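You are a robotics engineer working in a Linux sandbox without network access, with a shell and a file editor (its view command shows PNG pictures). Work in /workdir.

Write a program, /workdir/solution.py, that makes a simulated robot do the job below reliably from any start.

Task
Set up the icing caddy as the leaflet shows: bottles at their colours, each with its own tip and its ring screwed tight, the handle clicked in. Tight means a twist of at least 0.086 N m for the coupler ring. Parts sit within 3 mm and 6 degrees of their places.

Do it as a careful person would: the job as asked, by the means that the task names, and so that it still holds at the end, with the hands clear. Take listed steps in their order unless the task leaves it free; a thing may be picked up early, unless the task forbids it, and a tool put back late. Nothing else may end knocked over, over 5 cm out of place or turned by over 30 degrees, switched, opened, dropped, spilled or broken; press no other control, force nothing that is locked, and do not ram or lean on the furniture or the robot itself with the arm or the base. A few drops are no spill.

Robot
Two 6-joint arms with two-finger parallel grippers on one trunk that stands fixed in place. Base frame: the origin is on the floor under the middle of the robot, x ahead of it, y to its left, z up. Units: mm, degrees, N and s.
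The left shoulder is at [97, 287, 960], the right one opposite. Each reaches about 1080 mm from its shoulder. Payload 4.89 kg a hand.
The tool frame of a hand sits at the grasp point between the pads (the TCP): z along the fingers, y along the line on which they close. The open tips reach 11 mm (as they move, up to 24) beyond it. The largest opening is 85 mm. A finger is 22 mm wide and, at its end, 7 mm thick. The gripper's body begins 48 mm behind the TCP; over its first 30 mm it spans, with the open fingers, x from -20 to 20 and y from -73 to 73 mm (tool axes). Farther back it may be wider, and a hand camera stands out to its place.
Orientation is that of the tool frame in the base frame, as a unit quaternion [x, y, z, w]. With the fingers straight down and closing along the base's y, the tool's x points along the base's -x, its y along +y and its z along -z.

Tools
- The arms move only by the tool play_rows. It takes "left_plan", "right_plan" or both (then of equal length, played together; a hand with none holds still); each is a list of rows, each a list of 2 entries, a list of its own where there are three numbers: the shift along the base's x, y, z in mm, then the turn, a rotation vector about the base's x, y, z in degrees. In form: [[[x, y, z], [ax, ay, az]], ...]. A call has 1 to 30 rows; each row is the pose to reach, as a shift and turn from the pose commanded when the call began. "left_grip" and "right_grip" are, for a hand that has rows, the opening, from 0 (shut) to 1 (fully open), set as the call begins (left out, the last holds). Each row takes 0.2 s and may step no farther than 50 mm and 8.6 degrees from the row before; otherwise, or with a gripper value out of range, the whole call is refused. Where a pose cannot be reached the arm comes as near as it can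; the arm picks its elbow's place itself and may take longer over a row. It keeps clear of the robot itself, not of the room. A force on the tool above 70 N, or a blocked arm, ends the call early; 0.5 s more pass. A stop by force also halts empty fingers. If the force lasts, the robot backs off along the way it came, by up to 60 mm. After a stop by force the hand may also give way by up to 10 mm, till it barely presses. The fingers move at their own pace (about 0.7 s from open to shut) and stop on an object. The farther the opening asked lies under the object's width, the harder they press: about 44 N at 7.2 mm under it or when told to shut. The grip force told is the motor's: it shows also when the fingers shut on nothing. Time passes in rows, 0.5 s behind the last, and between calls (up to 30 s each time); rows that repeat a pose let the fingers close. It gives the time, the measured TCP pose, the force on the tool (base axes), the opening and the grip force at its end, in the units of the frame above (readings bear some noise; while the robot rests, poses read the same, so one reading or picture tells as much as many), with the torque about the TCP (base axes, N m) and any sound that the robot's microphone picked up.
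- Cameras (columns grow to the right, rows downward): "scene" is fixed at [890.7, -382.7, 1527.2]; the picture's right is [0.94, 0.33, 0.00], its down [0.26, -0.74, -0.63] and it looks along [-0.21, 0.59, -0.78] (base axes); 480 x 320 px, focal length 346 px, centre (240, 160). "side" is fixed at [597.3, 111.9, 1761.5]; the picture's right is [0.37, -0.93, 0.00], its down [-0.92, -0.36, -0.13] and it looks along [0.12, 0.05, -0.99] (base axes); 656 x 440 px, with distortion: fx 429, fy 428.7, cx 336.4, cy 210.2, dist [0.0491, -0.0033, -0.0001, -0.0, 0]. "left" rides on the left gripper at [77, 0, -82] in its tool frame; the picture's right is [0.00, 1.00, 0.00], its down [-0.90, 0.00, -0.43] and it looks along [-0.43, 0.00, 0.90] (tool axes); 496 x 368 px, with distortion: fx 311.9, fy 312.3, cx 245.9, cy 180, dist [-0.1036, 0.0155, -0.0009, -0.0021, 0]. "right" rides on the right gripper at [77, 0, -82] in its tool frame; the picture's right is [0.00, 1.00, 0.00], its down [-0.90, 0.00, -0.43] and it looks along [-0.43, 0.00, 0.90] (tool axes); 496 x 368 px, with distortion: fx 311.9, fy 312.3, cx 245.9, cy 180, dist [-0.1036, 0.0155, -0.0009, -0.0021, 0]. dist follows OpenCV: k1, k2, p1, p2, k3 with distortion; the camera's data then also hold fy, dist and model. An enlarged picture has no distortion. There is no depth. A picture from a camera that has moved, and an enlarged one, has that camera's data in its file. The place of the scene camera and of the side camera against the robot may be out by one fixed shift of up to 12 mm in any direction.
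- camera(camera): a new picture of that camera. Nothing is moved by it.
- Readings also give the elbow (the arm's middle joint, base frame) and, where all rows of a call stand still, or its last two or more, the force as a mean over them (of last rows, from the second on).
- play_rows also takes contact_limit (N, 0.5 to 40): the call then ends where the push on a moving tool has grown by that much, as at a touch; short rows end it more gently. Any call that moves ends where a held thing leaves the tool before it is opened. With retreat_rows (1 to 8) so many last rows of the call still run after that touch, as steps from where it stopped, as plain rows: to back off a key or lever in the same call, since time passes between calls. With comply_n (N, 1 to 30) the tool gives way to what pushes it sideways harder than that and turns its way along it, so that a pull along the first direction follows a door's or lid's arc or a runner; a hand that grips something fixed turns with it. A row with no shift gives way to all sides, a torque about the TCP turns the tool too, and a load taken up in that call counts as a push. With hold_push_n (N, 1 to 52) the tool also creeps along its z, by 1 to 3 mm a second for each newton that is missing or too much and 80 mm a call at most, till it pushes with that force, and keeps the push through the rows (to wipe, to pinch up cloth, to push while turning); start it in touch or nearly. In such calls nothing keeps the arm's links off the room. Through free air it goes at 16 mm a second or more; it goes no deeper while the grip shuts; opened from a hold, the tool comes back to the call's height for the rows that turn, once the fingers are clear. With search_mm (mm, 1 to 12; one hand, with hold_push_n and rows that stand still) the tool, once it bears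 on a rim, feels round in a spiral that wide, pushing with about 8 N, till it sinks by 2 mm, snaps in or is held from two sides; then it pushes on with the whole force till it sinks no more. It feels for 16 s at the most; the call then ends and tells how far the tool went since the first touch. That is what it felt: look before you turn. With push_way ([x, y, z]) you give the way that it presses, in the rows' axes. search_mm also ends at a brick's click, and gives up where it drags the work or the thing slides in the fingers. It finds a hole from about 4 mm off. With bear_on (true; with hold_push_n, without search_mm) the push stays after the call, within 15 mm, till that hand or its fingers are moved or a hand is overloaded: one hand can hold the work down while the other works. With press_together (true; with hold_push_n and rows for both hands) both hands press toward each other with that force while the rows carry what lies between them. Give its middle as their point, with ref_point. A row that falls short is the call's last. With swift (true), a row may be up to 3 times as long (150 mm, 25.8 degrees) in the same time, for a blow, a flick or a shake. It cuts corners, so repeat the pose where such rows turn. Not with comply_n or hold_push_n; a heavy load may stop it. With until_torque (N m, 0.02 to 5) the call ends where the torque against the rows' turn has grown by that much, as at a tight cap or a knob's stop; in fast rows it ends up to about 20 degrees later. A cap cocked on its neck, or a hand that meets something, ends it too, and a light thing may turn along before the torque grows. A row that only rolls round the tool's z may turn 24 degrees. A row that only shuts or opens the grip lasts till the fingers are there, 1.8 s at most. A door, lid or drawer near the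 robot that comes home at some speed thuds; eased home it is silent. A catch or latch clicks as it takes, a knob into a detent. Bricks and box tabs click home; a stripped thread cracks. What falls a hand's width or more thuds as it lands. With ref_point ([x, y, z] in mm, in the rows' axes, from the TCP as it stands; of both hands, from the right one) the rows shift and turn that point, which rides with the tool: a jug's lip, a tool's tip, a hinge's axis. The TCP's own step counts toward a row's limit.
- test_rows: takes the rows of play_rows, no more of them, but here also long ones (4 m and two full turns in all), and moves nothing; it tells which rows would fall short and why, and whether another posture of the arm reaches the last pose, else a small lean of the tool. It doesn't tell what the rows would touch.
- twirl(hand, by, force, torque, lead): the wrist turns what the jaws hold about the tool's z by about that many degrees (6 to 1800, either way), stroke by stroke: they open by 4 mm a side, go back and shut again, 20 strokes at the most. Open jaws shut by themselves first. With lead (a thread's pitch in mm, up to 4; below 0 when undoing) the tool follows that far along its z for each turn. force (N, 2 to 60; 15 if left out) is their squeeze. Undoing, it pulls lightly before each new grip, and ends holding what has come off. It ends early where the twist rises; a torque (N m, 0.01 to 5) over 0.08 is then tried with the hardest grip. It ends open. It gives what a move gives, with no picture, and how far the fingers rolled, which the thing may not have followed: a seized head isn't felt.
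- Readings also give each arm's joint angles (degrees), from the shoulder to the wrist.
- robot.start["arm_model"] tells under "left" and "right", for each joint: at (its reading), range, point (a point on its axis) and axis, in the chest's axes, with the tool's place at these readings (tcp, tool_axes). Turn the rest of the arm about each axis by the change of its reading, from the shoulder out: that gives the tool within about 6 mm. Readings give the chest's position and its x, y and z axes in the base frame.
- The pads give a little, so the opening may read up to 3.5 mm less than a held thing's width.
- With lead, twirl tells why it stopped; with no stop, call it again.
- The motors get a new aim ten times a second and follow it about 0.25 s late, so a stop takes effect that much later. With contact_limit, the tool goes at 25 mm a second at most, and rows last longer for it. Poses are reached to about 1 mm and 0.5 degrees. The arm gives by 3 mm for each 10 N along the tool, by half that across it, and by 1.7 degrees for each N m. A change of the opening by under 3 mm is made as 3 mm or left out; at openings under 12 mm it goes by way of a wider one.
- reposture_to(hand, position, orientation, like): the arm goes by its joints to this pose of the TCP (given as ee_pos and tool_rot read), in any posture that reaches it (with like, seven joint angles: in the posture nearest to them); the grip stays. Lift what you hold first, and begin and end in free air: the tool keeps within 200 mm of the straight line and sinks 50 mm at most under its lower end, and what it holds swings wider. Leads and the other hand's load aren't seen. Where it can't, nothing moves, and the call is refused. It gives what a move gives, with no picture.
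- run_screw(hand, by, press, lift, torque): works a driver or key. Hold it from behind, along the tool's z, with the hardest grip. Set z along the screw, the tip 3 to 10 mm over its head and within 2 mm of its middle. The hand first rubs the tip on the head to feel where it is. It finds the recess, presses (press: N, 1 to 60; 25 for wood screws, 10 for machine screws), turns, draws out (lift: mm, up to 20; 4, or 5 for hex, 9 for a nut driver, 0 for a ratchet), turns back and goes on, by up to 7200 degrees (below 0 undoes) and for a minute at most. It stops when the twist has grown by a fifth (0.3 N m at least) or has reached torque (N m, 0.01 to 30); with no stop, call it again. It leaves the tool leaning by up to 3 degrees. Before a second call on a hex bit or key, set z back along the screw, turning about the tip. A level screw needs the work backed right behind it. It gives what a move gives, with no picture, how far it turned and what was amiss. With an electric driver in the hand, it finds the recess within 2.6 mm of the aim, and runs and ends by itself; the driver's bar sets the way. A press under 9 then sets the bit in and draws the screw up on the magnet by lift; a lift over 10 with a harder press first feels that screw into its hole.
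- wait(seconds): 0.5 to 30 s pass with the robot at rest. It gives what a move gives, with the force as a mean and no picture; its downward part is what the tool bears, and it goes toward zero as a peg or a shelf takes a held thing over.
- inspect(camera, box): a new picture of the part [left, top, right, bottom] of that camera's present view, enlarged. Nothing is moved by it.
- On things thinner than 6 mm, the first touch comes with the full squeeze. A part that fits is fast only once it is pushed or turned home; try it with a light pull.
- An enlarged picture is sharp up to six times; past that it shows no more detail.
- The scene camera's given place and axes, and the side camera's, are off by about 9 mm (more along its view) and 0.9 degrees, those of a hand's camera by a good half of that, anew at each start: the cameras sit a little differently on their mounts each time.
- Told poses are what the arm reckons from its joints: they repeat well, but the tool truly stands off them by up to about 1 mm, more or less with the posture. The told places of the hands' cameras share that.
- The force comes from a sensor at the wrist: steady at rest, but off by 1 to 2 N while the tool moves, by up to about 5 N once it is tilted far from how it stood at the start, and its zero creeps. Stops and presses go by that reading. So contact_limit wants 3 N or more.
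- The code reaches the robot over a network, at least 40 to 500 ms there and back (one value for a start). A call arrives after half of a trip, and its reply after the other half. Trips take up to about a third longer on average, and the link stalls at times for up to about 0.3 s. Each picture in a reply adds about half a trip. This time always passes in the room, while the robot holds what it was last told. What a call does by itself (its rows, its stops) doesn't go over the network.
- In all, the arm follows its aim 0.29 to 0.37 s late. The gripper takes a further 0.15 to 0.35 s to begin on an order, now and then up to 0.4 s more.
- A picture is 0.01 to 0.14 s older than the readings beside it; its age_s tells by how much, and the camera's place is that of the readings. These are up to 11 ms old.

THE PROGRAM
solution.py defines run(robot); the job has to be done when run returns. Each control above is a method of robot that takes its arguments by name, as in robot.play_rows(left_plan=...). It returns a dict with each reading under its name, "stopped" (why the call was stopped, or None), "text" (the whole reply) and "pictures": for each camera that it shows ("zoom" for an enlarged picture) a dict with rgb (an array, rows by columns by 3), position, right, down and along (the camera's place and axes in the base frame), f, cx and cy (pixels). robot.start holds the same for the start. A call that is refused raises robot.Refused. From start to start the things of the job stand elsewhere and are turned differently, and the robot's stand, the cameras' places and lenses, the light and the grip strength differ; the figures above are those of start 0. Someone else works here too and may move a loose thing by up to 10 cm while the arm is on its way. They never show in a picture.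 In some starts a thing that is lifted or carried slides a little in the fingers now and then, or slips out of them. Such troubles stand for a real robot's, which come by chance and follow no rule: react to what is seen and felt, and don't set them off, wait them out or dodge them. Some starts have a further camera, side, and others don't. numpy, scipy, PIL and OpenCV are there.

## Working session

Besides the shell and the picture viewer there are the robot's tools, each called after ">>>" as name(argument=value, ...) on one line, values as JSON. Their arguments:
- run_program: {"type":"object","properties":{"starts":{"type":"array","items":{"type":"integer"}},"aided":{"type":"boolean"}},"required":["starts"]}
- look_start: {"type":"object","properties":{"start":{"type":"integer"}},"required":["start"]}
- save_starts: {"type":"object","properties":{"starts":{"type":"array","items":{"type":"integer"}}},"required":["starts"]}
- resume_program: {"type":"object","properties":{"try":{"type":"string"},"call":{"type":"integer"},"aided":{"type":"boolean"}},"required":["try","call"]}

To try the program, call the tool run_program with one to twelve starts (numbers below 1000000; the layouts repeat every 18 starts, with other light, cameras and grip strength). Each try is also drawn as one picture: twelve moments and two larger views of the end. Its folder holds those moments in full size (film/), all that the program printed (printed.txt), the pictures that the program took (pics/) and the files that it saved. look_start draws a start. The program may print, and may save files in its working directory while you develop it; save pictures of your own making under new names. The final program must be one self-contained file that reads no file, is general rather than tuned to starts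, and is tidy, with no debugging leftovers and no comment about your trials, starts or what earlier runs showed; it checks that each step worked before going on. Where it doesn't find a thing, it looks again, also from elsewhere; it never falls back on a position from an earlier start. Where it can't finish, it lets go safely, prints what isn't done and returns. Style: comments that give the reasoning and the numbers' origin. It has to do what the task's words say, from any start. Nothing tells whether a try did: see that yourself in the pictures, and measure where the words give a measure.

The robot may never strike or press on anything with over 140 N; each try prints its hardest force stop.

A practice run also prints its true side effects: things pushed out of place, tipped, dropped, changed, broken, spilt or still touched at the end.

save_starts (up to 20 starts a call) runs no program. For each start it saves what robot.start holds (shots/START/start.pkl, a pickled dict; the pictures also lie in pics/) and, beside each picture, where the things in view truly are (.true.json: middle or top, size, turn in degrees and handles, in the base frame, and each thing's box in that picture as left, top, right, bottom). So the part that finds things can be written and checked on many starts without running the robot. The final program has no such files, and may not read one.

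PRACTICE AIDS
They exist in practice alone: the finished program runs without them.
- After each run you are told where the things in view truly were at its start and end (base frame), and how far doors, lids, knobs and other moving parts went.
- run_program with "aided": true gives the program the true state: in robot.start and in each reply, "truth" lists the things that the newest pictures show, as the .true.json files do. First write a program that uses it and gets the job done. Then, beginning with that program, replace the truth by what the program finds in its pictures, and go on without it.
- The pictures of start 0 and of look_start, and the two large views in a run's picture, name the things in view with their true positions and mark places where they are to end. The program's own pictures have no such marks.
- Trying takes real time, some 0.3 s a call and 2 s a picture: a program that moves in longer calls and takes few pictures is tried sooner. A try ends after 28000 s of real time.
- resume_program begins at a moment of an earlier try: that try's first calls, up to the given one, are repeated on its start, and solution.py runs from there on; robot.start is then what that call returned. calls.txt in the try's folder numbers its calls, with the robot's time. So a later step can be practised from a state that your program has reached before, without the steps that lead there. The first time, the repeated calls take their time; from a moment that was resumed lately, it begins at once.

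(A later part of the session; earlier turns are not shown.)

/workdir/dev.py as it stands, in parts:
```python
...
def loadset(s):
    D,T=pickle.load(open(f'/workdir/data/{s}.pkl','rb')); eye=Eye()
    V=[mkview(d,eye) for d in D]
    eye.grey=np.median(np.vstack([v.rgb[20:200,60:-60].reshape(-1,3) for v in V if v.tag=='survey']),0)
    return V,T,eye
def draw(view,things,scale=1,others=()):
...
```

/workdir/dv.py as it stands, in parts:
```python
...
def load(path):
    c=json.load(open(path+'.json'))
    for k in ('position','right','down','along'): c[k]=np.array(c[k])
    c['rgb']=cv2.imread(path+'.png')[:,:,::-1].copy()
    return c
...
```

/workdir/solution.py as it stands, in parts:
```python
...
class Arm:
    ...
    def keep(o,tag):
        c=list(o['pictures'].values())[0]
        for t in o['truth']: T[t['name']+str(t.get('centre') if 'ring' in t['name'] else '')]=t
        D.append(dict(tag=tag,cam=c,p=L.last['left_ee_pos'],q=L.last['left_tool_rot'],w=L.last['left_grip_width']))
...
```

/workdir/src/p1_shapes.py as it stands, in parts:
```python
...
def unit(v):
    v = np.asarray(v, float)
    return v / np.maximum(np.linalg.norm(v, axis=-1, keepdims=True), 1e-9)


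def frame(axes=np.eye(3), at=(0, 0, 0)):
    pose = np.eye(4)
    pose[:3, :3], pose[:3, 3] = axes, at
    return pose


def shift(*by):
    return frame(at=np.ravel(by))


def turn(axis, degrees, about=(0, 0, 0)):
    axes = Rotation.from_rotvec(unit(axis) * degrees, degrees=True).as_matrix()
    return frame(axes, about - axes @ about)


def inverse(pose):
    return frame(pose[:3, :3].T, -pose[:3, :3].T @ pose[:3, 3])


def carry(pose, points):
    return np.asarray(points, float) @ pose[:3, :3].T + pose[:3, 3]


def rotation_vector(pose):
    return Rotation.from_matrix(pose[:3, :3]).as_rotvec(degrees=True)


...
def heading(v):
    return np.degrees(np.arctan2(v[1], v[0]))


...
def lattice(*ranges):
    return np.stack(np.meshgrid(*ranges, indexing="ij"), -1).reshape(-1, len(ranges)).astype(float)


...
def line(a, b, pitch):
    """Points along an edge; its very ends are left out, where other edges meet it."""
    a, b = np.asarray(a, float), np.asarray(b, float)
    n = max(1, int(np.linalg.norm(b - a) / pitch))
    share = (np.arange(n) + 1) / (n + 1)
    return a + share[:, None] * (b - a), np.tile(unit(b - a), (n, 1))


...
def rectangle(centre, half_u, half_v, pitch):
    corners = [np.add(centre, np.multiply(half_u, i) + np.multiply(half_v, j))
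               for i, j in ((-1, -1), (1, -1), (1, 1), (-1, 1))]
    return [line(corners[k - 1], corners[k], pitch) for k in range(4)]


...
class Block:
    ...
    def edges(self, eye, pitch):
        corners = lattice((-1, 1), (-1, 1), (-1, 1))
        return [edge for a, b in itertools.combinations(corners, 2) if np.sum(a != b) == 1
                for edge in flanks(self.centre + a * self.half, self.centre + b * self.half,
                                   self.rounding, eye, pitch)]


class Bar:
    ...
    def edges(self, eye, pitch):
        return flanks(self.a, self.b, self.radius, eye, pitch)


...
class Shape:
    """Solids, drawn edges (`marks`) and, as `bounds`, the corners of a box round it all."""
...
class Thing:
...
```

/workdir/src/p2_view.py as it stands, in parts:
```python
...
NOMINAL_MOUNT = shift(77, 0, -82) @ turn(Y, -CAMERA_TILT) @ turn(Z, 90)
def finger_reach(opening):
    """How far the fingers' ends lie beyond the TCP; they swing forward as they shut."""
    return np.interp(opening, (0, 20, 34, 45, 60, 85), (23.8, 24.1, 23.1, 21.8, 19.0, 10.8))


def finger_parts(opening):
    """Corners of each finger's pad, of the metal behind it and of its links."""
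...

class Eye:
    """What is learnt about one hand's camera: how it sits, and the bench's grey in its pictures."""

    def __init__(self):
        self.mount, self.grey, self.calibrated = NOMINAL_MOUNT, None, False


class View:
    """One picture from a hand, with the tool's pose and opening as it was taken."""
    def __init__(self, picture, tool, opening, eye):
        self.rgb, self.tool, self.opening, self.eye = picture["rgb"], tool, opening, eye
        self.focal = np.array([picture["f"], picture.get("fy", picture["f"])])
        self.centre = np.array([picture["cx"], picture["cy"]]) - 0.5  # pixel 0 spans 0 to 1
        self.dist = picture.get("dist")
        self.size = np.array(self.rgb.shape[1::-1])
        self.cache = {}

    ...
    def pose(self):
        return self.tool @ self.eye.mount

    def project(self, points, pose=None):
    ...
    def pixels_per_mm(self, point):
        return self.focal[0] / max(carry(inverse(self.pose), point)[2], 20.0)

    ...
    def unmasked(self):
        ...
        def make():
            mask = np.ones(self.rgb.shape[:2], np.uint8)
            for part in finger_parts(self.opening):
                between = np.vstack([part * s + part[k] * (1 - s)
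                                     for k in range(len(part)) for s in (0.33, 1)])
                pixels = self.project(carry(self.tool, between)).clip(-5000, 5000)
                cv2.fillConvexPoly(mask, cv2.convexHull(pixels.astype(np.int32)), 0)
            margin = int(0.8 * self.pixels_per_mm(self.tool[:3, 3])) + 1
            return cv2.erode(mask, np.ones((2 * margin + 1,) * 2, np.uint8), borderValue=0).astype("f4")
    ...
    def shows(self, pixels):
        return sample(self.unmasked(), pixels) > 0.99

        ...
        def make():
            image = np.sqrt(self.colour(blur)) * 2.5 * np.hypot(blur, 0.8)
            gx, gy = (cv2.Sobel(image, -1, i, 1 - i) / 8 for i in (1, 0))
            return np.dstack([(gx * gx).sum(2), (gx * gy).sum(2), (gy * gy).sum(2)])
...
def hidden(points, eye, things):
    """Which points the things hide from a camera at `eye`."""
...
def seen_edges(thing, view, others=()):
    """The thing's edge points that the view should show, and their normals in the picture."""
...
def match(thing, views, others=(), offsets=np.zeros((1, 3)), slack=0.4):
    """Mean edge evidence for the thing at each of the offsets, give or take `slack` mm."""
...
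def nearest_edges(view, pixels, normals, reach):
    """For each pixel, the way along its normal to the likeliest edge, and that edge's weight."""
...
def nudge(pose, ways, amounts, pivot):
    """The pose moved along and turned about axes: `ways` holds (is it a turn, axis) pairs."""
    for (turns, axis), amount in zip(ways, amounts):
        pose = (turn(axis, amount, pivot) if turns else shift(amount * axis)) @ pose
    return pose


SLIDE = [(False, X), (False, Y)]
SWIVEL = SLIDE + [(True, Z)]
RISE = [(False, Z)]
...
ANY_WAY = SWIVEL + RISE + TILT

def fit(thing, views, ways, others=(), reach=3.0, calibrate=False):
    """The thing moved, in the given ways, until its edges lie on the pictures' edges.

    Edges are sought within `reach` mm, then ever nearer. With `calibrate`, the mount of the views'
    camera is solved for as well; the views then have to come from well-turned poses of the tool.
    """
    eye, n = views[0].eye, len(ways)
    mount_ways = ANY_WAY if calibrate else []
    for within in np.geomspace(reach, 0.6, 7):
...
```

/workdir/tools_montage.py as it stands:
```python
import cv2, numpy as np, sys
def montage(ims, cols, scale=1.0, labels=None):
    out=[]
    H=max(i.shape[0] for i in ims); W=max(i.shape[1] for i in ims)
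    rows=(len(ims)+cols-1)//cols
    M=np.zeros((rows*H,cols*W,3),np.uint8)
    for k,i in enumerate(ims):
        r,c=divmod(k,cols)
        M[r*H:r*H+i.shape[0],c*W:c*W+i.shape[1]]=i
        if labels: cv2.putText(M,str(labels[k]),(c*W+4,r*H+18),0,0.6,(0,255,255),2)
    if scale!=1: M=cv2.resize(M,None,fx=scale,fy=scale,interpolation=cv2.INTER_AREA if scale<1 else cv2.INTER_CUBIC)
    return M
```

View /workdir/v/a.png

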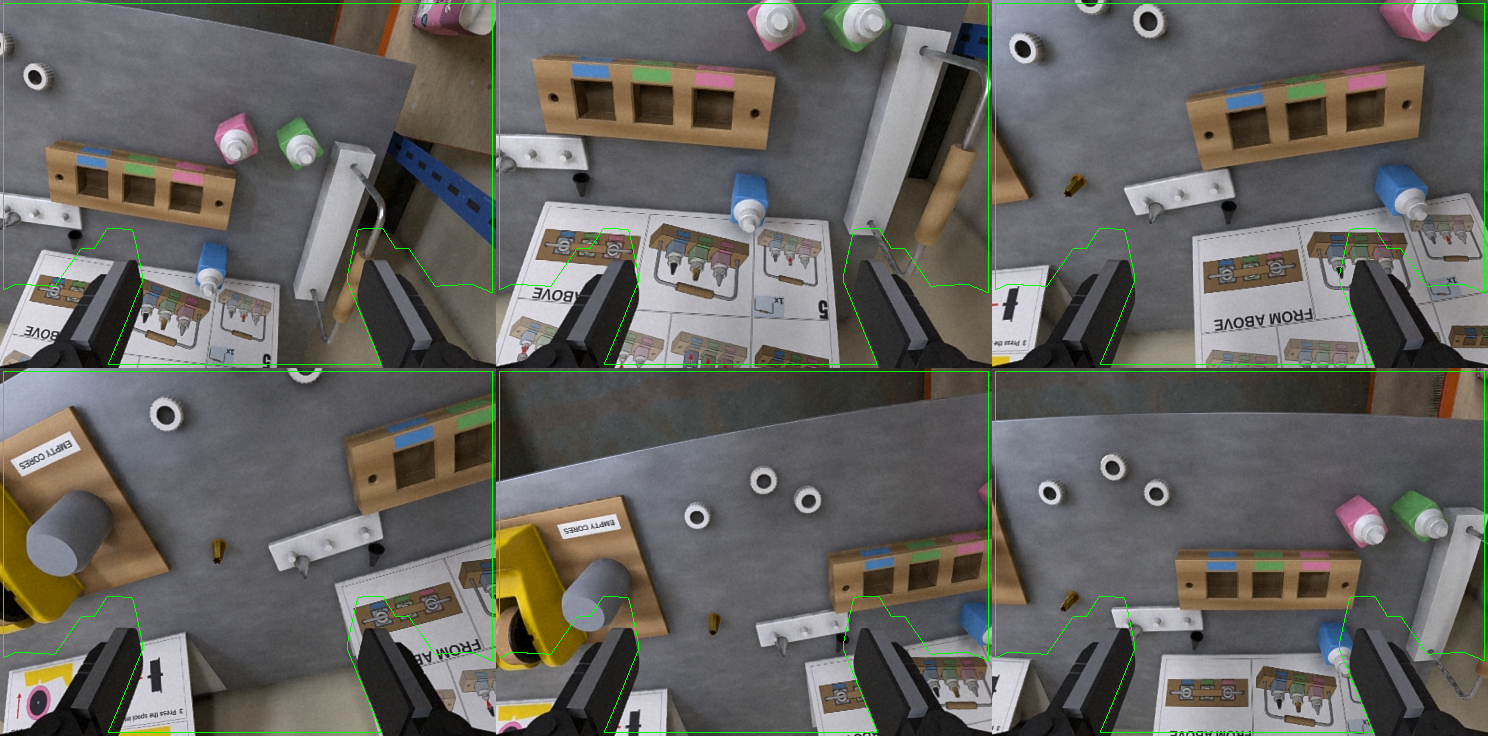

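```bash
cd /workdir && cat > t_m.py <<'E'
from dev import *
for s in range(18,36):
    D,T=pickle.load(open(f'/workdir/data/{s}.pkl','rb'))
    out=[]
    for d in (D[0],D[3],D[8]):
        c=d['cam']; Rc=np.c_[c['right'],c['down'],c['along']]
        tool=frame(Rotation.from_quat(d['q']).as_matrix(),d['p'])
        m=inverse(tool)@frame(Rc,c['position'])
        out.append((m[:3,3],rotation_vector(inverse(NOMINAL_MOUNT)@m)))
    c=D[0]['cam']
    print(s,*[f'{a} {b}' for a,b in out],c['f'],c['cx'],c['cy'],c['rgb'].shape)
print(D[0]['q'],D[0]['p'],{k:v for k,v in c.items() if k!='rgb'})
E
python t_m.py
```

```text
18 [ 76.98   0.72 -81.52] [-0.05  0.05 -0.15] [ 76.97   1.04 -81.79] [-0.04 -0.11 -0.08] [ 77.7    0.05 -81.72] [-0.07  0.07  0.01] 311.9 245.9 180.0 (368, 496, 3)
19 [ 77.63   0.66 -81.5 ] [-0.05 -0.04  0.07] [ 77.4    0.02 -81.5 ] [-0.01  0.01  0.04] [ 77.31  -0.12 -81.88] [-0.05  0.    0.01] 311.9 245.9 180.0 (368, 496, 3)
20 [ 76.37  -0.15 -81.61] [-0.01 -0.05  0.07] [ 76.18  -0.05 -81.07] [-0.07  0.05  0.06] [ 76.28   0.76 -81.22] [ 0.05 -0.01  0.12] 311.9 245.9 180.0 (368, 496, 3)
21 [ 76.36   0.05 -81.28] [-0.07  0.05  0.02] [ 76.52   0.43 -81.24] [-0.03  0.04 -0.  ] [ 76.96   0.37 -81.11] [-0.02  0.14  0.02] 311.9 245.9 180.0 (368, 496, 3)
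22 [ 77.34   0.88 -81.4 ] [-0.05  0.    0.07] [ 77.28   0.33 -81.7 ] [-0.1   0.09  0.03] [ 77.64   0.24 -81.65] [ 0.02 -0.02  0.08] 311.9 245.9 180.0 (368, 496, 3)
23 [ 76.26  -0.22 -81.31] [0.04 0.03 0.04] [ 76.26   0.19 -81.53] [ 0.04 -0.02  0.04] [ 77.02   0.52 -81.65] [ 0.03 -0.07 -0.06] 311.9 245.9 180.0 (368, 496, 3)
24 [ 76.59   0.39 -81.6 ] [-0.01 -0.04  0.06] [ 76.95   0.64 -81.56] [ 0.02 -0.06  0.05] [ 77.51   0.34 -81.12] [-0.11 -0.01 -0.05] 311.9 245.9 180.0 (368, 496, 3)
25 [ 77.18   0.43 -81.49] [-0.17 -0.03 -0.  ] [ 77.26   0.69 -81.58] [-0.23  0.04  0.03] [ 77.27   0.02 -81.85] [0.08 0.05 0.21] 311.9 245.9 180.0 (368, 496, 3)
26 [ 76.79   0.88 -81.76] [0.02 0.02 0.01] [ 76.7    0.78 -81.74] [ 0.05  0.01 -0.01] [ 77.69   0.44 -81.68] [0.09 0.   0.03] 311.9 245.9 180.0 (368, 496, 3)
27 [ 77.56   1.04 -81.5 ] [ 0.03 -0.03 -0.16] [ 77.45   0.71 -81.99] [ 0.12 -0.02 -0.08] [ 77.77  -0.65 -81.83] [ 0.06  0.06 -0.04] 311.9 245.9 180.0 (368, 496, 3)
28 [ 76.42   0.32 -81.61] [ 0.06  0.01 -0.17] [ 76.1    0.93 -81.43] [ 0.05 -0.01 -0.11] [ 77.49   0.89 -81.69] [-0.09  0.04 -0.11] 311.9 245.9 180.0 (368, 496, 3)
29 [ 77.44  -0.1  -81.57] [ 0.04 -0.07 -0.02] [ 77.39  -0.44 -81.87] [-0.05 -0.03  0.  ] [ 76.77  -0.87 -81.74] [0.03 0.07 0.06] 311.9 245.9 180.0 (368, 496, 3)
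30 [ 75.84   0.42 -81.55] [ 0.01  0.1  -0.06] [ 76.41   1.17 -81.37] [0.12 0.08 0.  ] [ 77.05   0.91 -81.76] [ 0.08  0.05 -0.04] 311.9 245.9 180.0 (368, 496, 3)
31 [ 77.7   -0.49 -81.43] [-0.03  0.04  0.06] [ 77.27  -0.54 -81.76] [ 0.01 -0.05  0.06] [ 76.42  -0.57 -81.5 ] [-0.05  0.02  0.04] 311.9 245.9 180.0 (368, 496, 3)
32 [ 76.44  -0.53 -81.83] [-0.04  0.01 -0.08] [ 76.48   0.12 -81.31] [ 0.02  0.15 -0.05] [ 76.18  -0.06 -81.44] [ 0.08  0.01 -0.16] 311.9 245.9 180.0 (368, 496, 3)
33 [ 77.59  -0.29 -81.6 ] [ 0.03 -0.01 -0.04] [ 77.52  -0.59 -81.7 ] [-0.1  -0.09 -0.09] [ 76.73  -0.64 -81.5 ] [-0.08  0.08  0.04] 311.9 245.9 180.0 (368, 496, 3)
34 [ 76.91   0.86 -81.67] [ 0.03  0.03 -0.06] [ 77.38   0.28 -81.78] [ 0.    0.08 -0.1 ] [ 77.21  -0.19 -81.74] [ 0.09  0.05 -0.02] 311.9 245.9 180.0 (368, 496, 3)
35 [ 76.64  -0.79 -81.51] [-0.06  0.05 -0.16] [ 76.34  -0.73 -81.24] [ 0.    0.14 -0.1 ] [ 75.93   0.21 -81.73] [ 0.07  0.02 -0.04] 311.9 245.9 180.0 (368, 496, 3)
[-0.087, 0.996, 0.001, -0.002] [700.0, 330.0, 1079.4] {'position': array([ 625. ,  315.8, 1161.2]), 'right': array([-0.18,  0.98,  0.  ]), 'down': array([0.89, 0.16, 0.43]), 'along': array([ 0.42,  0.08, -0.9 ]), 'f': 311.9, 'cx': 245.9, 'cy': 180.0, 'fy': 312.3, 'dist': array([-0.1 ,  0.02, -0.  , -0.  ,  0.  ]), 'model': 'radial', 'age_s': 0.113}
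```

```bash
cd /workdir && cat > t_show.py <<'E'
from dev import *
s=int(sys.argv[1]); V,T,eye=loadset(s)
Zs=[v for v in V if v.tag=='calibz']
ims=[np.clip(v.rgb/eye.grey*95,0,255).astype(np.uint8)[:,:,::-1] for v in (Zs[0],Zs[1])]
ims=[cv2.resize(i,None,fx=1.5,fy=1.5,interpolation=cv2.INTER_CUBIC) for i in ims]
m=np.median([v.rgb for v in V if v.tag in('survey','calib')],0)
m=np.clip((m/eye.grey)**.6*130,0,255).astype(np.uint8)[:,:,::-1]
ims+=[cv2.resize(m[200:368,0:248],None,fx=3,fy=3,interpolation=cv2.INTER_CUBIC),cv2.resize(m[200:368,248:],None,fx=3,fy=3,interpolation=cv2.INTER_CUBIC)]
cv2.imwrite('v/a.png',montage(ims,2))
E
python t_show.py 20
```

```text
(no output)
```

View /workdir/v/a.png

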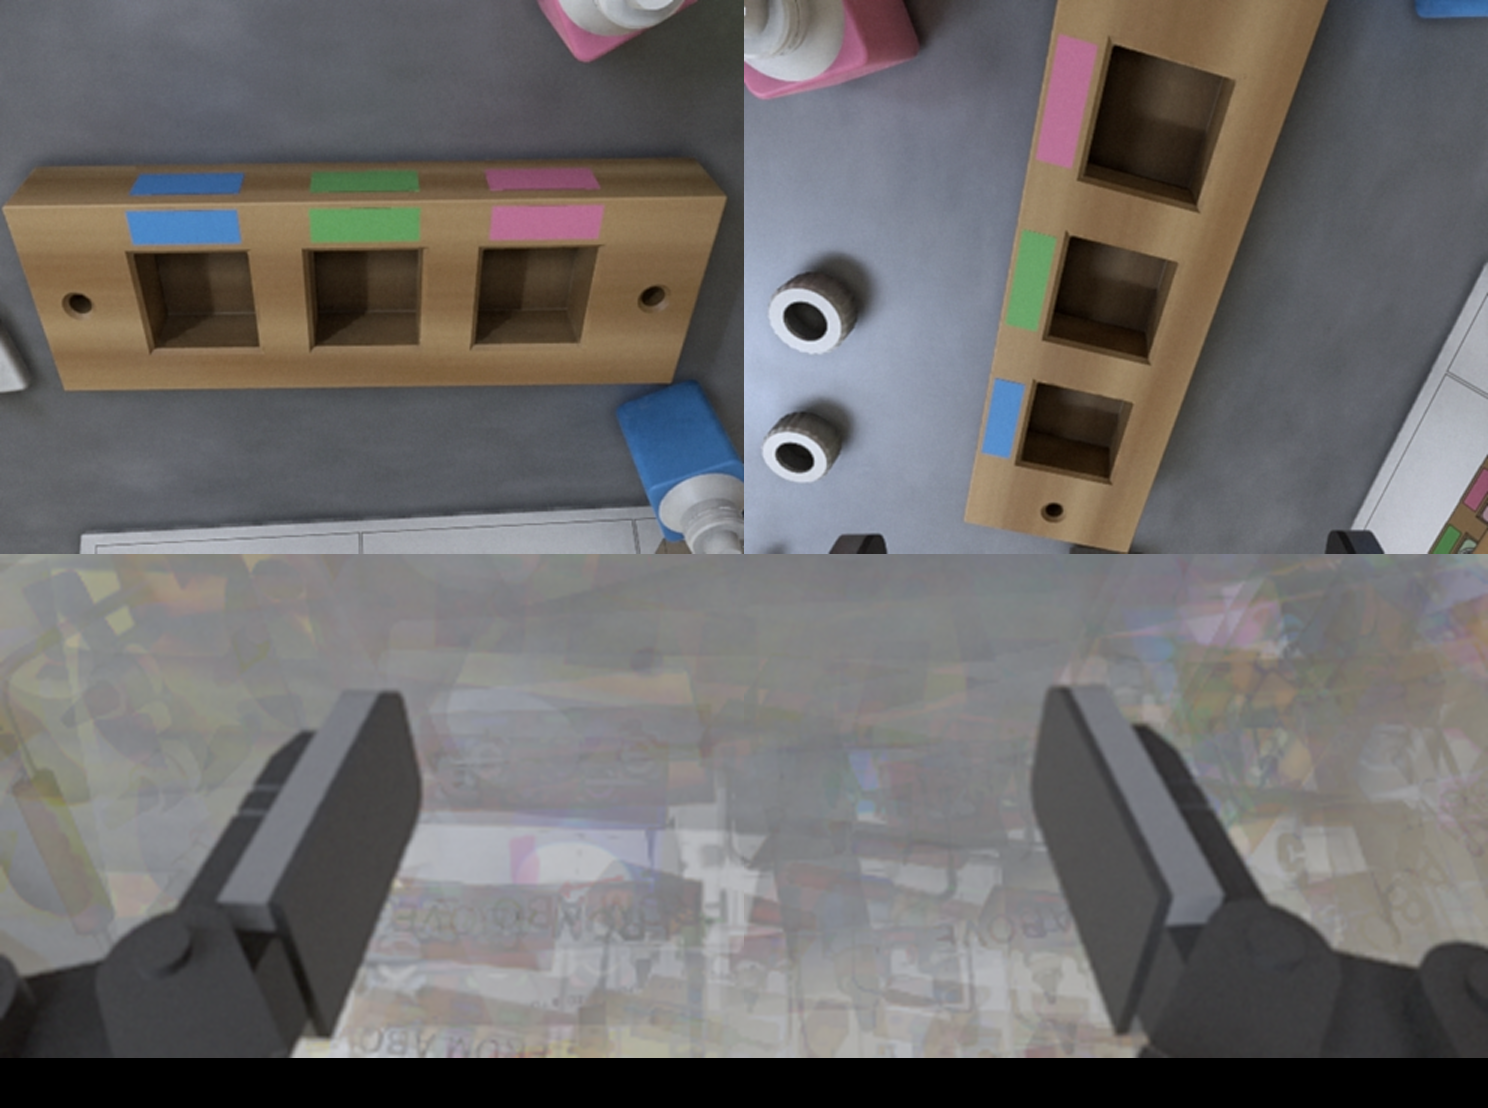

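```bash
cd /workdir && python - <<'E'
import re
s=open('src/p2_view.py').read()
a=s.index('def fit(thing')
s=s[:a]+'''def edge_equations(thing, view, ways, mount_ways, others, within):
    """Per edge point: how it moves with each way, how far the picture's edge is, and a weight."""
    points, normals = seen_edges(thing, view, others)
    if not len(points):
        return np.zeros((0, len(ways) + len(mount_ways) + 2))
    pixels = view.project(points)
    reach = max(within * view.pixels_per_mm(thing.middle), 1.5)
    miss, weight = nearest_edges(view, pixels, normals, reach)
    moved = [view.project(carry(nudge(np.eye(4), [way], [0.01], thing.middle), points)) for way in ways]
    moved += [view.project(points, view.pose @ nudge(np.eye(4), [way], [0.01], 0 * Z))
              for way in mount_ways]
    rates = [((m - pixels) * normals).sum(1) / 0.01 for m in moved]
    return np.column_stack([np.array(rates + [miss]).T / reach, weight])


def solve_robustly(equations):
    """Least squares with Cauchy weights, so that stray edges lose their say."""
    rates, misses, weights = equations[:, :-2], equations[:, -2], equations[:, -1]
    step = np.zeros(rates.shape[1])
    for _ in range(5):
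        w = weights / (1 + ((misses - rates @ step) / 0.35) ** 2)
        step = np.linalg.solve(rates.T @ (w[:, None] * rates) + 0.02 * np.eye(len(step)),
                               rates.T @ (w * misses))
    return step


def fit(thing, views, ways, others=(), reach=3.0):
    """The thing moved, in the given ways, until its edges lie on the pictures' edges.

    Edges are sought within `reach` mm, then ever nearer.
    """
    for within in np.geomspace(reach, 0.6, 7):
        step = solve_robustly(np.vstack([edge_equations(thing, view, ways, [], others, within)
                                         for view in views]))
        thing = thing.at(nudge(thing.pose, ways, step, thing.middle))
    return thing


def finger_gauge(views):
    """The open fingers' pads, and a picture of them alone: the room blurs away in the median."""
    first = views[0]
    gauge = View(dict(first.picture, rgb=np.median([v.rgb for v in views], 0)), np.eye(4), None, first.eye)
    return Thing("pads", pads_shape(np.mean([v.opening for v in views])), np.eye(4)), gauge


def calibrate_on_fingers(views):
    """Shifts the camera's mount till the pads are where the pictures show them."""
    pads, gauge = finger_gauge(views)
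    eye = gauge.eye
    offsets = lattice(*[np.arange(-18, 18.1, 1.5)] * 3)  # thrice the error that the mount may have
    seen = pads.at(shift(offsets[np.argmax(match(pads, [gauge], offsets=offsets, slack=0.8))]))
    seen = fit(seen, [gauge], SLIDE + RISE, reach=1.5)
    eye.mount, eye.calibrated = inverse(seen.pose) @ eye.mount, True
    return match(pads, [gauge])[0]


def calibrate_on_thing(thing, views, gauge_views, others=()):
    """Solves for the whole mount and an upright thing's pose together; returns the thing.

    The pads fix where the camera is; the thing, seen from well-turned poses, fixes how it is turned.
    """
    pads, gauge = finger_gauge(gauge_views)
    ways = SWIVEL + RISE
    for within in np.geomspace(4, 0.6, 9):
        on_pads = edge_equations(pads, gauge, ways, ANY_WAY, (), min(within, 1))
        on_pads[:, :len(ways)] = 0
        step = solve_robustly(np.vstack(
            [on_pads] + [edge_equations(thing, view, ways, ANY_WAY, others, within) for view in views]))
        thing = thing.at(nudge(thing.pose, ways, step[:len(ways)], thing.middle))
        gauge.eye.mount = gauge.eye.mount @ nudge(np.eye(4), ANY_WAY, step[len(ways):], 0 * Z)
    return thing


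'''
s=s.replace('''class Eye:''','''def pads_shape(opening, thick=7.5, long=37.5, wide=22.0, end=0.0, gap=0.0):
    end += finger_reach(opening)
    outer = opening / 2 + gap + thick
    return Shape([Block((0, side * (outer - thick / 2), end - long / 2), (wide, thick, long)) for side in (-1, 1)],
                 (-11, -outer, end - long), (11, outer, end), 1.5)


class Eye:''')
s=s.replace('''        self.rgb, self.tool, self.opening, self.eye = picture["rgb"], tool, opening, eye
''','''        self.picture, self.rgb = picture, picture["rgb"]
        self.tool, self.opening, self.eye = tool, opening, eye
''')
s=s.replace("for part in finger_parts(self.opening):","for part in [] if self.opening is None else finger_parts(self.opening):")
open('src/p2_view.py','w').write(s)
E
cat > t_cal.py <<'E'
from dev import *
ims=[]
for s in range(18,36):
    V,T,eye=loadset(s); t0=time.time()
    S=[v for v in V if v.tag=='survey'];Zs=[v for v in V if v.tag=='calibz']; Fs=[v for v in V if v.tag=='calib']
    q=calibrate_on_fingers(S); m0=eye.mount[:3,3]-NOMINAL_MOUNT[:3,3]
    c=np.array(T['icing caddy']['centre'])
    cad=Thing('caddy',CADDY,shift(c-[0,0,20])@turn(Z,90))
    cad=calibrate_on_thing(cad,S+Fs+Zs,S)
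    d=inverse(NOMINAL_MOUNT)@eye.mount
    per=[ (fit(cad,[v],SWIVEL,reach=2).pose[:2,3]-cad.pose[:2,3]) for v in Zs+V[:3]]
    print(s,round(q,2),m0,cad.pose[:3,3]-c+[0,0,20],round(heading(cad.pose[:,0]),2),'mount',eye.mount[:3,3]-NOMINAL_MOUNT[:3,3],rotation_vector(d),match(cad,Zs),np.round(np.ravel(per),1),round(time.time()-t0,1))
    if s==20:
        p,g=finger_gauge(S); im=draw(g,[p],3)[600:]
        cv2.imwrite('v/a.png',np.vstack([im,montage([draw(v,[cad],1.5) for v in (Zs[0],Zs[1])],2)]))
E
python t_cal.py
```

```text
18 0.44 [ 4.98 -1.87  2.61] [-0.33 -0.94 -1.08] 89.97 mount [ 7.09 -1.6   1.95] [ 0.57 -0.23 -0.07] [0.66] [-0.1  0.2  0.  -0.2  0.1 -0.1 -0.   0.5  0.1 -0.6 -0.1 -0.7 -0.1  0. ] 1.6
19 0.45 [-1.64 -0.11 13.49] [-0.03 -0.5  -0.01] 89.99 mount [ 0.54 -0.59 12.85] [ 0.47  0.09 -0.26] [0.69] [-0.   0.1 -0.   0.3  0.1 -0.  -0.   0.5  0.  -0.4 -0.1 -0.5 -0.4 -0.5] 1.3
20 0.39 [ 4.94  1.63 -5.93] [-0.06 -0.66 -0.42] 89.97 mount [ 6.9   2.34 -6.25] [ 0.18 -0.23  0.44] [0.66] [ 0.1 -0.1 -0.   0.1  0.1  0.  -0.   0.1  0.  -0.3 -0.1 -0.2 -0.1  0.8] 1.5
21 0.48 [-8.   -3.64  8.45] [ 0.03 -0.38 -0.9 ] 89.99 mount [-6.62 -2.64  7.69] [ 0.34 -0.36  0.39] [0.64] [-0.   0.   0.1 -0.1 -0.1 -0.1  0.   0.1  0.5 -0.2  0.3 -0.3 -0.   0.2] 1.3
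22 0.45 [-5.1  -1.96 -0.37] [ 1.73 -1.02 -1.89] 90.34 mount [-7.93 -1.99 -0.67] [ 0.83  0.11 -0.6 ] [0.46] [-0.3  0.2  0.  -2.3 -0.1  0.   0.   2.8  3.   0.7  0.9 -0.4  1.  -0.7] 1.6
23 0.45 [-1.89 -3.93  0.36] [-0.89  0.8  -0.81] 89.99 mount [ 1.06 -3.82  0.76] [ 0.01  0.05 -0.03] [0.68] [-0.1 -0.1 -0.  -0.1  0.1 -0.3 -0.  -0.3 -0.  -0.5 -0.2 -0.3 -0.2  0.6] 1.6
24 0.48 [-1.66  3.39  4.82] [0.27 0.04 0.01] 89.99 mount [0.77 3.22 4.5 ] [ 0.2   0.16 -0.09] [0.68] [ 0.  -0.1 -0.   0.2  0.1 -0.  -0.   0.7 -0.1 -0.2 -0.1 -0.1 -0.2  0.4] 1.3
25 0.43 [-4.59 -0.57 -1.45] [ 0.27  0.02 -0.74] 90.01 mount [-3.01 -0.18 -1.43] [-0.07 -0.25 -0.43] [0.64] [-0.  -0.  -0.   0.2  0.1 -0.   0.  -0.3  0.1 -0.2  0.  -0.2 -0.2  0.2] 1.6
26 0.45 [-6.73  3.02 -3.14] [-0.08 -0.2  -0.83] 89.97 mount [-3.99  3.23 -2.5 ] [-0.39 -0.01  0.32] [0.66] [-0.2  0.1 -0.  -0.3  0.1 -0.1 -0.   0.4 -0.1 -0.5 -0.1 -0.6 -0.  -0.1] 1.6
27 0.38 [ 1.97  1.01 -4.19] [-0.17 -0.31 -1.09] 90.01 mount [ 4.44  1.74 -3.82] [-0.2  -0.53 -0.52] [0.66] [-0.   0.1  0.  -0.3  0.1  0.1 -0.   0.3  0.1 -0.6 -0.2 -0.2 -0.3 -0. ] 1.3
28 0.48 [-0.35  2.21  2.15] [ 0.    0.06 -0.56] 89.97 mount [0.94 2.96 1.08] [ 0.71 -0.38 -0.18] [0.68] [ 0.1  0.3 -0.  -0.2  0.  -0.1 -0.  -0.1 -0.2 -0.4 -0.2 -0.2 -0.1 -0.1] 1.5
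29 0.47 [-1.64  0.8   1.68] [-0.34 -0.78 -0.85] 89.98 mount [0.74 0.59 1.18] [0.25 0.02 0.02] [0.67] [ 0.  -0.  -0.   0.2  0.1  0.1 -0.  -0.1  0.  -0.5 -0.3 -0.2 -0.3 -0.3] 1.5
30 0.45 [-2.76 -0.26 -2.55] [-0.22  0.16 -0.89] 90.01 mount [-0.17 -0.39 -2.89] [0.34 0.13 0.19] [0.66] [-0.   0.1 -0.   0.2  0.1 -0.1 -0.   0.1  0.  -0.2 -0.1 -0.4 -0.1  0. ] 1.2
31 0.48 [-6.27  0.73  2.63] [-0.45 -0.71 -0.64] 89.94 mount [-4.61  1.9   2.14] [ 0.34 -0.53  0.23] [0.68] [ 0.2 -0.1  0.   0.3  0.   0.  -0.   0.8 -0.  -0.3 -0.1 -0.5 -0.4 -0.2] 1.5
32 0.41 [-1.29 -3.77 -6.3 ] [-0.24 -0.32 -0.54] 90.0 mount [ 1.21 -2.52 -6.67] [ 0.11 -0.57  0.37] [0.69] [ 0.1  0.  -0.   0.   0.   0.  -0.   0.1 -0.3 -0.4 -0.  -0.6 -0.2 -0. ] 1.4
33 0.41 [ 1.91 -2.03 -2.54] [-0.33 -0.95 -1.67] 89.95 mount [ 4.12 -2.54 -2.54] [0.06 0.26 0.02] [0.67] [-0.  -0.1  0.  -0.2  0.   0.1 -0.  -0.1  0.2 -0.3 -0.  -0.  -0.1  0.5] 1.2
34 0.44 [-3.6  -1.39 -2.27] [ 0.02  0.38 -0.46] 90.03 mount [-4.03 -2.42 -2.55] [ 0.25  0.49 -0.09] [0.69] [ 0.   0.2 -0.  -0.   0.  -0.2  0.  -0.5  0.2 -0.2 -0.2 -0.1 -0.2  0.1] 1.5
35 0.47 [-10.18  -4.28   8.69] [ 0.55  1.41 -0.2 ] 90.1 mount [-8.86 -3.59  8.56] [ 0.14 -0.35 -0.27] [0.66] [-0.   0.2 -0.   0.3  0.  -0.3 -0.   0.5  0.  -0.2 -0.2 -0.   0.1  0.4] 1.2
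```

View /workdir/v/a.png

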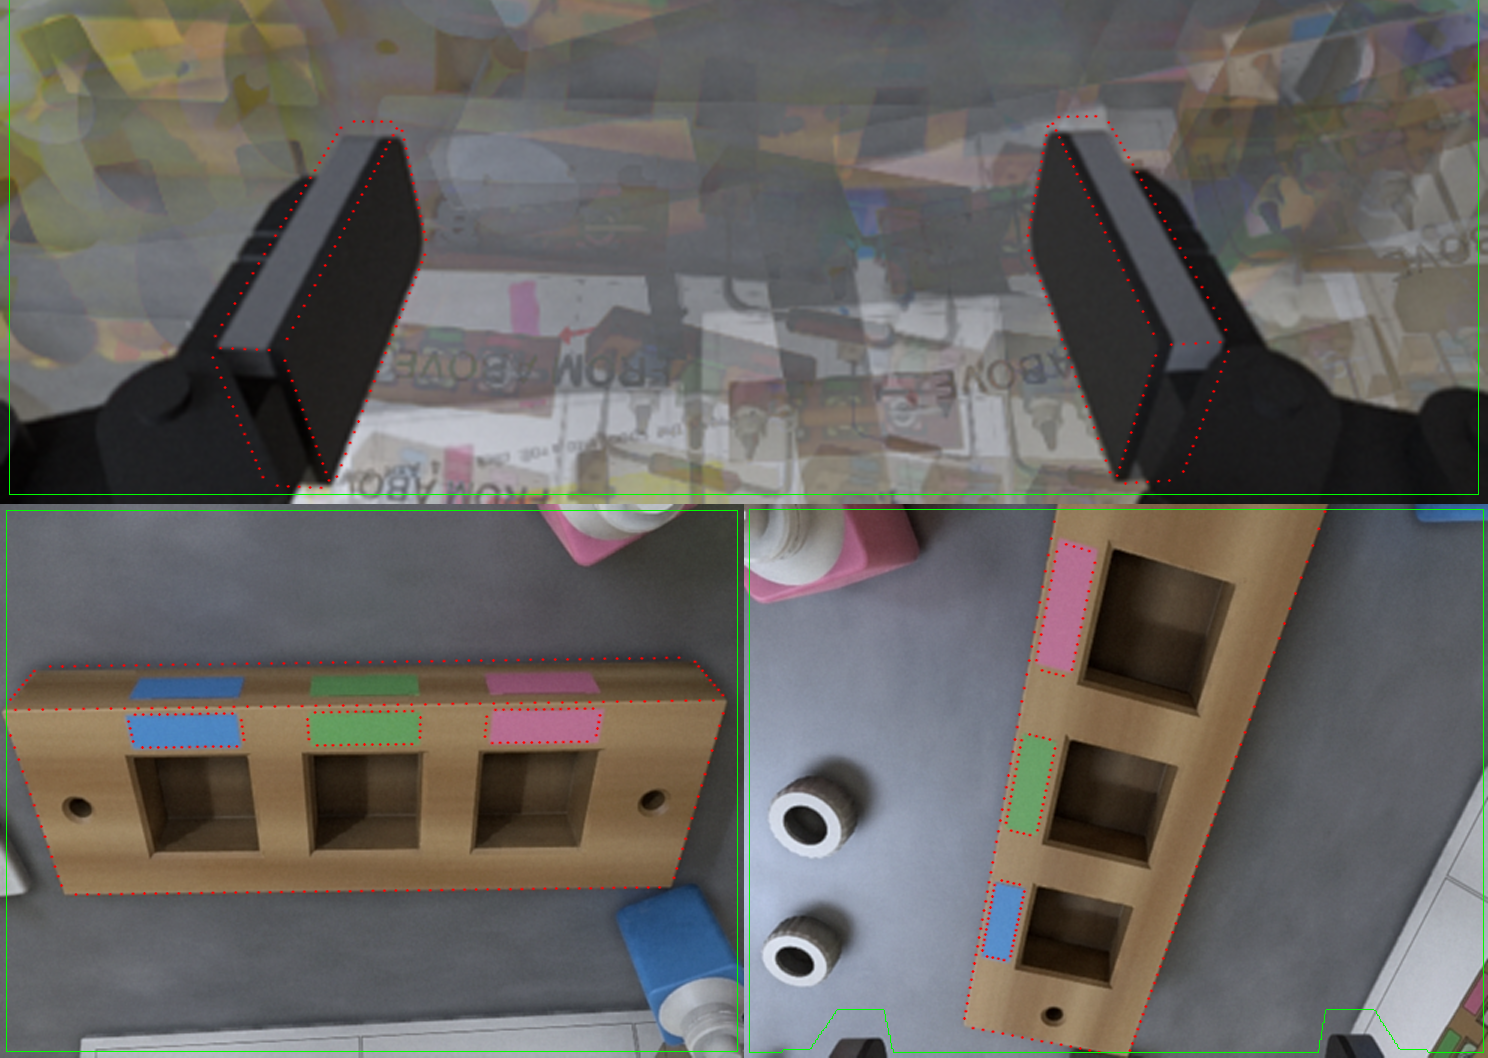

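```bash
cd /workdir && cat > tune.py <<'E'
from dev import *
def shape_eqs(make,params,pose,view,ways,mount_ways,others,within):
    """equations with extra columns for shape params"""
    th=Thing('t',make(**params),pose); eyep=view.pose[:3,3]; el=carry(inverse(pose),eyep)
    P0,Tg=th.shape.edges(el); P=carry(pose,P0); Tg=Tg@pose[:3,:3].T
    pix=view.project(P); al=view.project(P+.1*Tg)-pix; keep=view.shows(pix)
    keep[keep]=~hidden(P[keep],eyep,[th,*others])
    if not keep.any(): return None
    n=unit(al[keep])[:,::-1]*(1,-1); P=P[keep]; pix=pix[keep]
    reach=max(within*view.pixels_per_mm(th.middle),1.5)
    miss,w=nearest_edges(view,pix,n,reach)
    moved=[view.project(carry(nudge(np.eye(4),[way],[.01],th.middle),P)) for way in ways]
    moved+=[view.project(P,view.pose@nudge(np.eye(4),[way],[.01],0*Z)) for way in mount_ways]
    sh=[]
    for k in params:
        Q=make(**dict(params,**{k:params[k]+.01})).edges(el)[0]
        if len(Q)!=len(P0): sh.append(pix)
        else: sh.append(view.project(carry(pose,Q)[keep]))
    r=lambda L: np.array([((m-pix)*n).sum(1)/.01 for m in L]).reshape(len(L),len(pix)).T/reach
    return r(moved),r(sh),miss/reach,w
def joint(blocks,npar):
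    """blocks: list of (A,B,miss,w); returns per-block steps and shared step"""
    steps=[np.zeros(b[0].shape[1]) for b in blocks]; g=np.zeros(npar)
    for _ in range(5):
        H=np.eye(npar)*.3; r=np.zeros(npar); keep=[]
        for (A,B,m,w0),s in zip(blocks,steps):
            w=w0/(1+((m-A@s-B@g)/.35)**2)
            AA=np.linalg.inv(A.T@(w[:,None]*A)+.02*np.eye(A.shape[1])); AB=A.T@(w[:,None]*B); Am=A.T@(w*m)
            H+=B.T@(w[:,None]*B)-AB.T@AA@AB; r+=B.T@(w*m)-AB.T@AA@Am; keep.append((AA,AB,Am))
        g=np.linalg.solve(H,r); steps=[AA@(Am-AB@g) for AA,AB,Am in keep]
    return steps,g,np.sqrt(np.diag(np.linalg.inv(H)))*.35
def tune(make,params,cases,withins=(2,1.5,1,.8,.6,.6)):
    """cases: list of dict(pose,views,ways,others)"""
    for within in withins:
        blocks=[]
        for c in cases:
            E=[e for e in (shape_eqs(make,params,c['pose'],v,c['ways'],[],c.get('others',()),within) for v in c['views']) if e]
            blocks.append(tuple(np.concatenate(x) for x in zip(*E)))
        steps,g,sd=joint(blocks,len(params))
        for c,s in zip(cases,steps): c['pose']=nudge(c['pose'],c['ways'],s,carry(c['pose'],make(**params).box.centre))
        params={k:v+d for (k,v),d in zip(params.items(),g)}
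    print(' '.join(f'{k}={v:.2f}(±{e:.2f})' for (k,v),e in zip(params.items(),sd)))
    return params
E
cat > t_tune1.py <<'E'
from tune import *
def caddy(w=84,h=40,lx=20.5,ly0=26.5,ly1=39.5,lz=40.1,sx=20.5,sz0=8,sz1=32,hz=37.7,hr=4.5,bz=0,pitch=65):
    marks=[e for x in (-pitch,0,pitch) for e in rectangle((x,(ly0+ly1)/2,lz),lx*X,(ly1-ly0)/2*Y,3.1)]
    marks+=[e for x in (-pitch,0,pitch) for e in rectangle((x,w/2+.1,(sz0+sz1)/2),sx*X,(sz1-sz0)/2*Z,3.1)]
    return Shape([Block((0,0,(40+bz)/2),(260,w,40-bz))],(-130,-42,0),(130,42,40),5.1,marks)
def pads(x1=11,x0=-11,yo=7.5,yi=1.3,y0=0,end=10.8,end0=10.8,base=-26.7,lean=0,opening=85):
    m=[]
    for s in (-1,1):
        P=lambda x,y,z:(x,s*(42.5+y+lean*(z-10)/37),z)
        m+=[line(P(x1,yo,end),P(x1,yo,base),1.53),line(P(x1,yi,end),P(x1,yi,base),1.53),line(P(x1,yo,end),P(x1,y0,end),1.13),
            line(P(x0,y0,end0),P(x0,y0,-24),1.53),line(P(x0,y0,end0),P(x1,y0,end0),1.53)]
    return Shape([],(0,0,0),(0,0,0),1,m)
Shape.distance=lambda self,points,exact_within=25,old=Shape.distance: old(self,points,exact_within) if self.solids else np.full(points.shape[:-1],99.)
pc=dict(w=84,lx=20.5,ly0=26.5,ly1=39.5,lz=40.1,sx=20.5,sz0=8,sz1=32,bz=0,pitch=65)
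pp=dict(x1=10,x0=-11,yo=7.2,yi=1.3,y0=0,end=9.5,end0=9.5,lean=0)
cases=[]
for s in range(18,36):
    V,T,eye=loadset(s); S=[v for v in V if v.tag=='survey']; A=[v for v in V if v.tag!='leaflet']
    calibrate_on_fingers(S); eye.mount=shift(2,0,0)@eye.mount
    c=np.array(T['icing caddy']['centre']); cad=Thing('caddy',CADDY,shift(c-[0,0,20])@turn(Z,90))
    cad=calibrate_on_thing(cad,A,S); cases.append(dict(s=s,pose=cad.pose,views=A,eye=eye,g=finger_gauge(S)[1],c=c))
W=SWIVEL+RISE
for within in (2,1.5,1,1,.8,.6,.6,.6):
    blocks=[]
    for c in cases:
        E=[e for e in (shape_eqs(caddy,pc,c['pose'],v,W,ANY_WAY,(),within) for v in c['views']) if e]
        E=[(A,np.c_[B,np.zeros((len(B),len(pp)))],m,w) for A,B,m,w in E]
        A,B,m,w=shape_eqs(pads,pp,np.eye(4),c['g'],W,ANY_WAY,(),min(within,1.5)); A[:,:4]=0
        E.append((A,np.c_[np.zeros((len(B),len(pc))),B],m,w))
        blocks.append(tuple(np.concatenate(x) for x in zip(*E)))
    steps,g,sd=joint(blocks,len(pc)+len(pp))
    for c,st in zip(cases,steps):
        c['pose']=nudge(c['pose'],W,st[:4],carry(c['pose'],20*Z)); c['eye'].mount=c['eye'].mount@nudge(np.eye(4),ANY_WAY,st[4:],0*Z)
    pc={k:v+d for (k,v),d in zip(pc.items(),g)}; pp={k:v+d for (k,v),d in zip(pp.items(),g[len(pc):])}
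print(' '.join(f'{k}={v:.2f}(±{e:.2f})' for (k,v),e in zip([*pc.items(),*pp.items()],sd)))
for c in cases:
    print(c['s'],c['pose'][:3,3]-c['c']+[0,0,20],round(heading(c['pose'][:,0]),2),c['eye'].mount[:3,3]-NOMINAL_MOUNT[:3,3],rotation_vector(inverse(NOMINAL_MOUNT)@c['eye'].mount),match(Thing('p',pads(**pp),np.eye(4)),[c['g']]))
c=cases[2]; im=draw(c['g'],[Thing('p',pads(**pp),np.eye(4))],3)[600:]
cv2.imwrite('v/a.png',np.vstack([im,montage([draw(v,[Thing('c',caddy(**pc),c['pose'])],1.5) for v in (c['views'][7],c['views'][13])],2)]))
E
python t_tune1.py
```

```text
w=83.97(±0.01) lx=20.08(±0.01) ly0=26.29(±0.01) ly1=39.45(±0.01) lz=40.89(±0.02) sx=20.23(±0.01) sz0=13.42(±0.03) sz1=33.13(±0.03) bz=5.14(±0.03) pitch=66.06(±0.01) x1=10.07(±0.14) x0=-11.71(±0.22) yo=7.50(±0.11) yi=2.30(±0.09) y0=0.60(±0.11) end=9.11(±0.19) end0=12.02(±0.23) lean=0.02(±0.02)
18 [-0.31 -0.79 -1.37] 89.97 [ 6.98 -1.52  2.53] [ 0.54 -0.24 -0.07] [0.67]
19 [ 0.03 -0.35 -0.1 ] 89.99 [ 0.29 -0.51 13.19] [ 0.46  0.08 -0.26] [0.67]
20 [-0.08 -0.41 -0.52] 89.96 [ 6.99  2.33 -5.87] [ 0.12 -0.22  0.43] [0.68]
21 [-0.01 -0.14 -1.2 ] 89.99 [-6.44 -2.74  8.3 ] [ 0.28 -0.33  0.38] [0.67]
22 [ 0.9  -0.5  -1.96] 89.99 [-3.99 -2.51 -0.43] [ 0.63  0.16 -0.18] [0.66]
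23 [-0.83  0.89 -0.92] 89.99 [ 0.81 -4.11  1.27] [-0.    0.11 -0.01] [0.66]
24 [0.28 0.24 0.02] 89.99 [0.76 3.11 4.77] [ 0.16  0.18 -0.08] [0.68]
25 [ 0.26  0.12 -1.03] 89.99 [-2.83 -0.2  -0.91] [-0.13 -0.25 -0.41] [0.64]
26 [-0.09 -0.14 -1.89] 89.97 [-3.93  3.25 -1.17] [-0.43 -0.01  0.31] [0.65]
27 [-0.2  -0.15 -1.55] 90.03 [ 4.43  1.79 -3.18] [-0.23 -0.53 -0.55] [0.67]
28 [-0.05  0.25 -0.56] 89.99 [1.08 2.94 1.27] [ 0.66 -0.37 -0.2 ] [0.66]
29 [-0.3  -0.59 -0.9 ] 89.97 [0.6  0.76 1.5 ] [ 0.22 -0.    0.01] [0.68]
30 [-0.09  0.29 -0.91] 89.98 [-0.81 -0.41 -2.73] [0.38 0.14 0.2 ] [0.66]
31 [-0.44 -0.55 -0.77] 89.95 [-4.6   1.85  2.45] [ 0.3  -0.52  0.23] [0.66]
32 [-0.26 -0.07 -0.3 ] 90.0 [ 1.24 -2.54 -6.68] [ 0.06 -0.55  0.37] [0.67]
33 [-0.38 -0.69 -1.88] 90.01 [ 4.36 -2.79 -2.  ] [-0.02  0.33 -0.01] [0.67]
34 [ 0.05  0.4  -0.53] 90.01 [-4.05 -2.43 -2.17] [ 0.21  0.49 -0.07] [0.69]
35 [ 0.55  1.51 -0.54] 90.08 [-8.83 -3.7   9.1 ] [ 0.1  -0.33 -0.25] [0.67]
```

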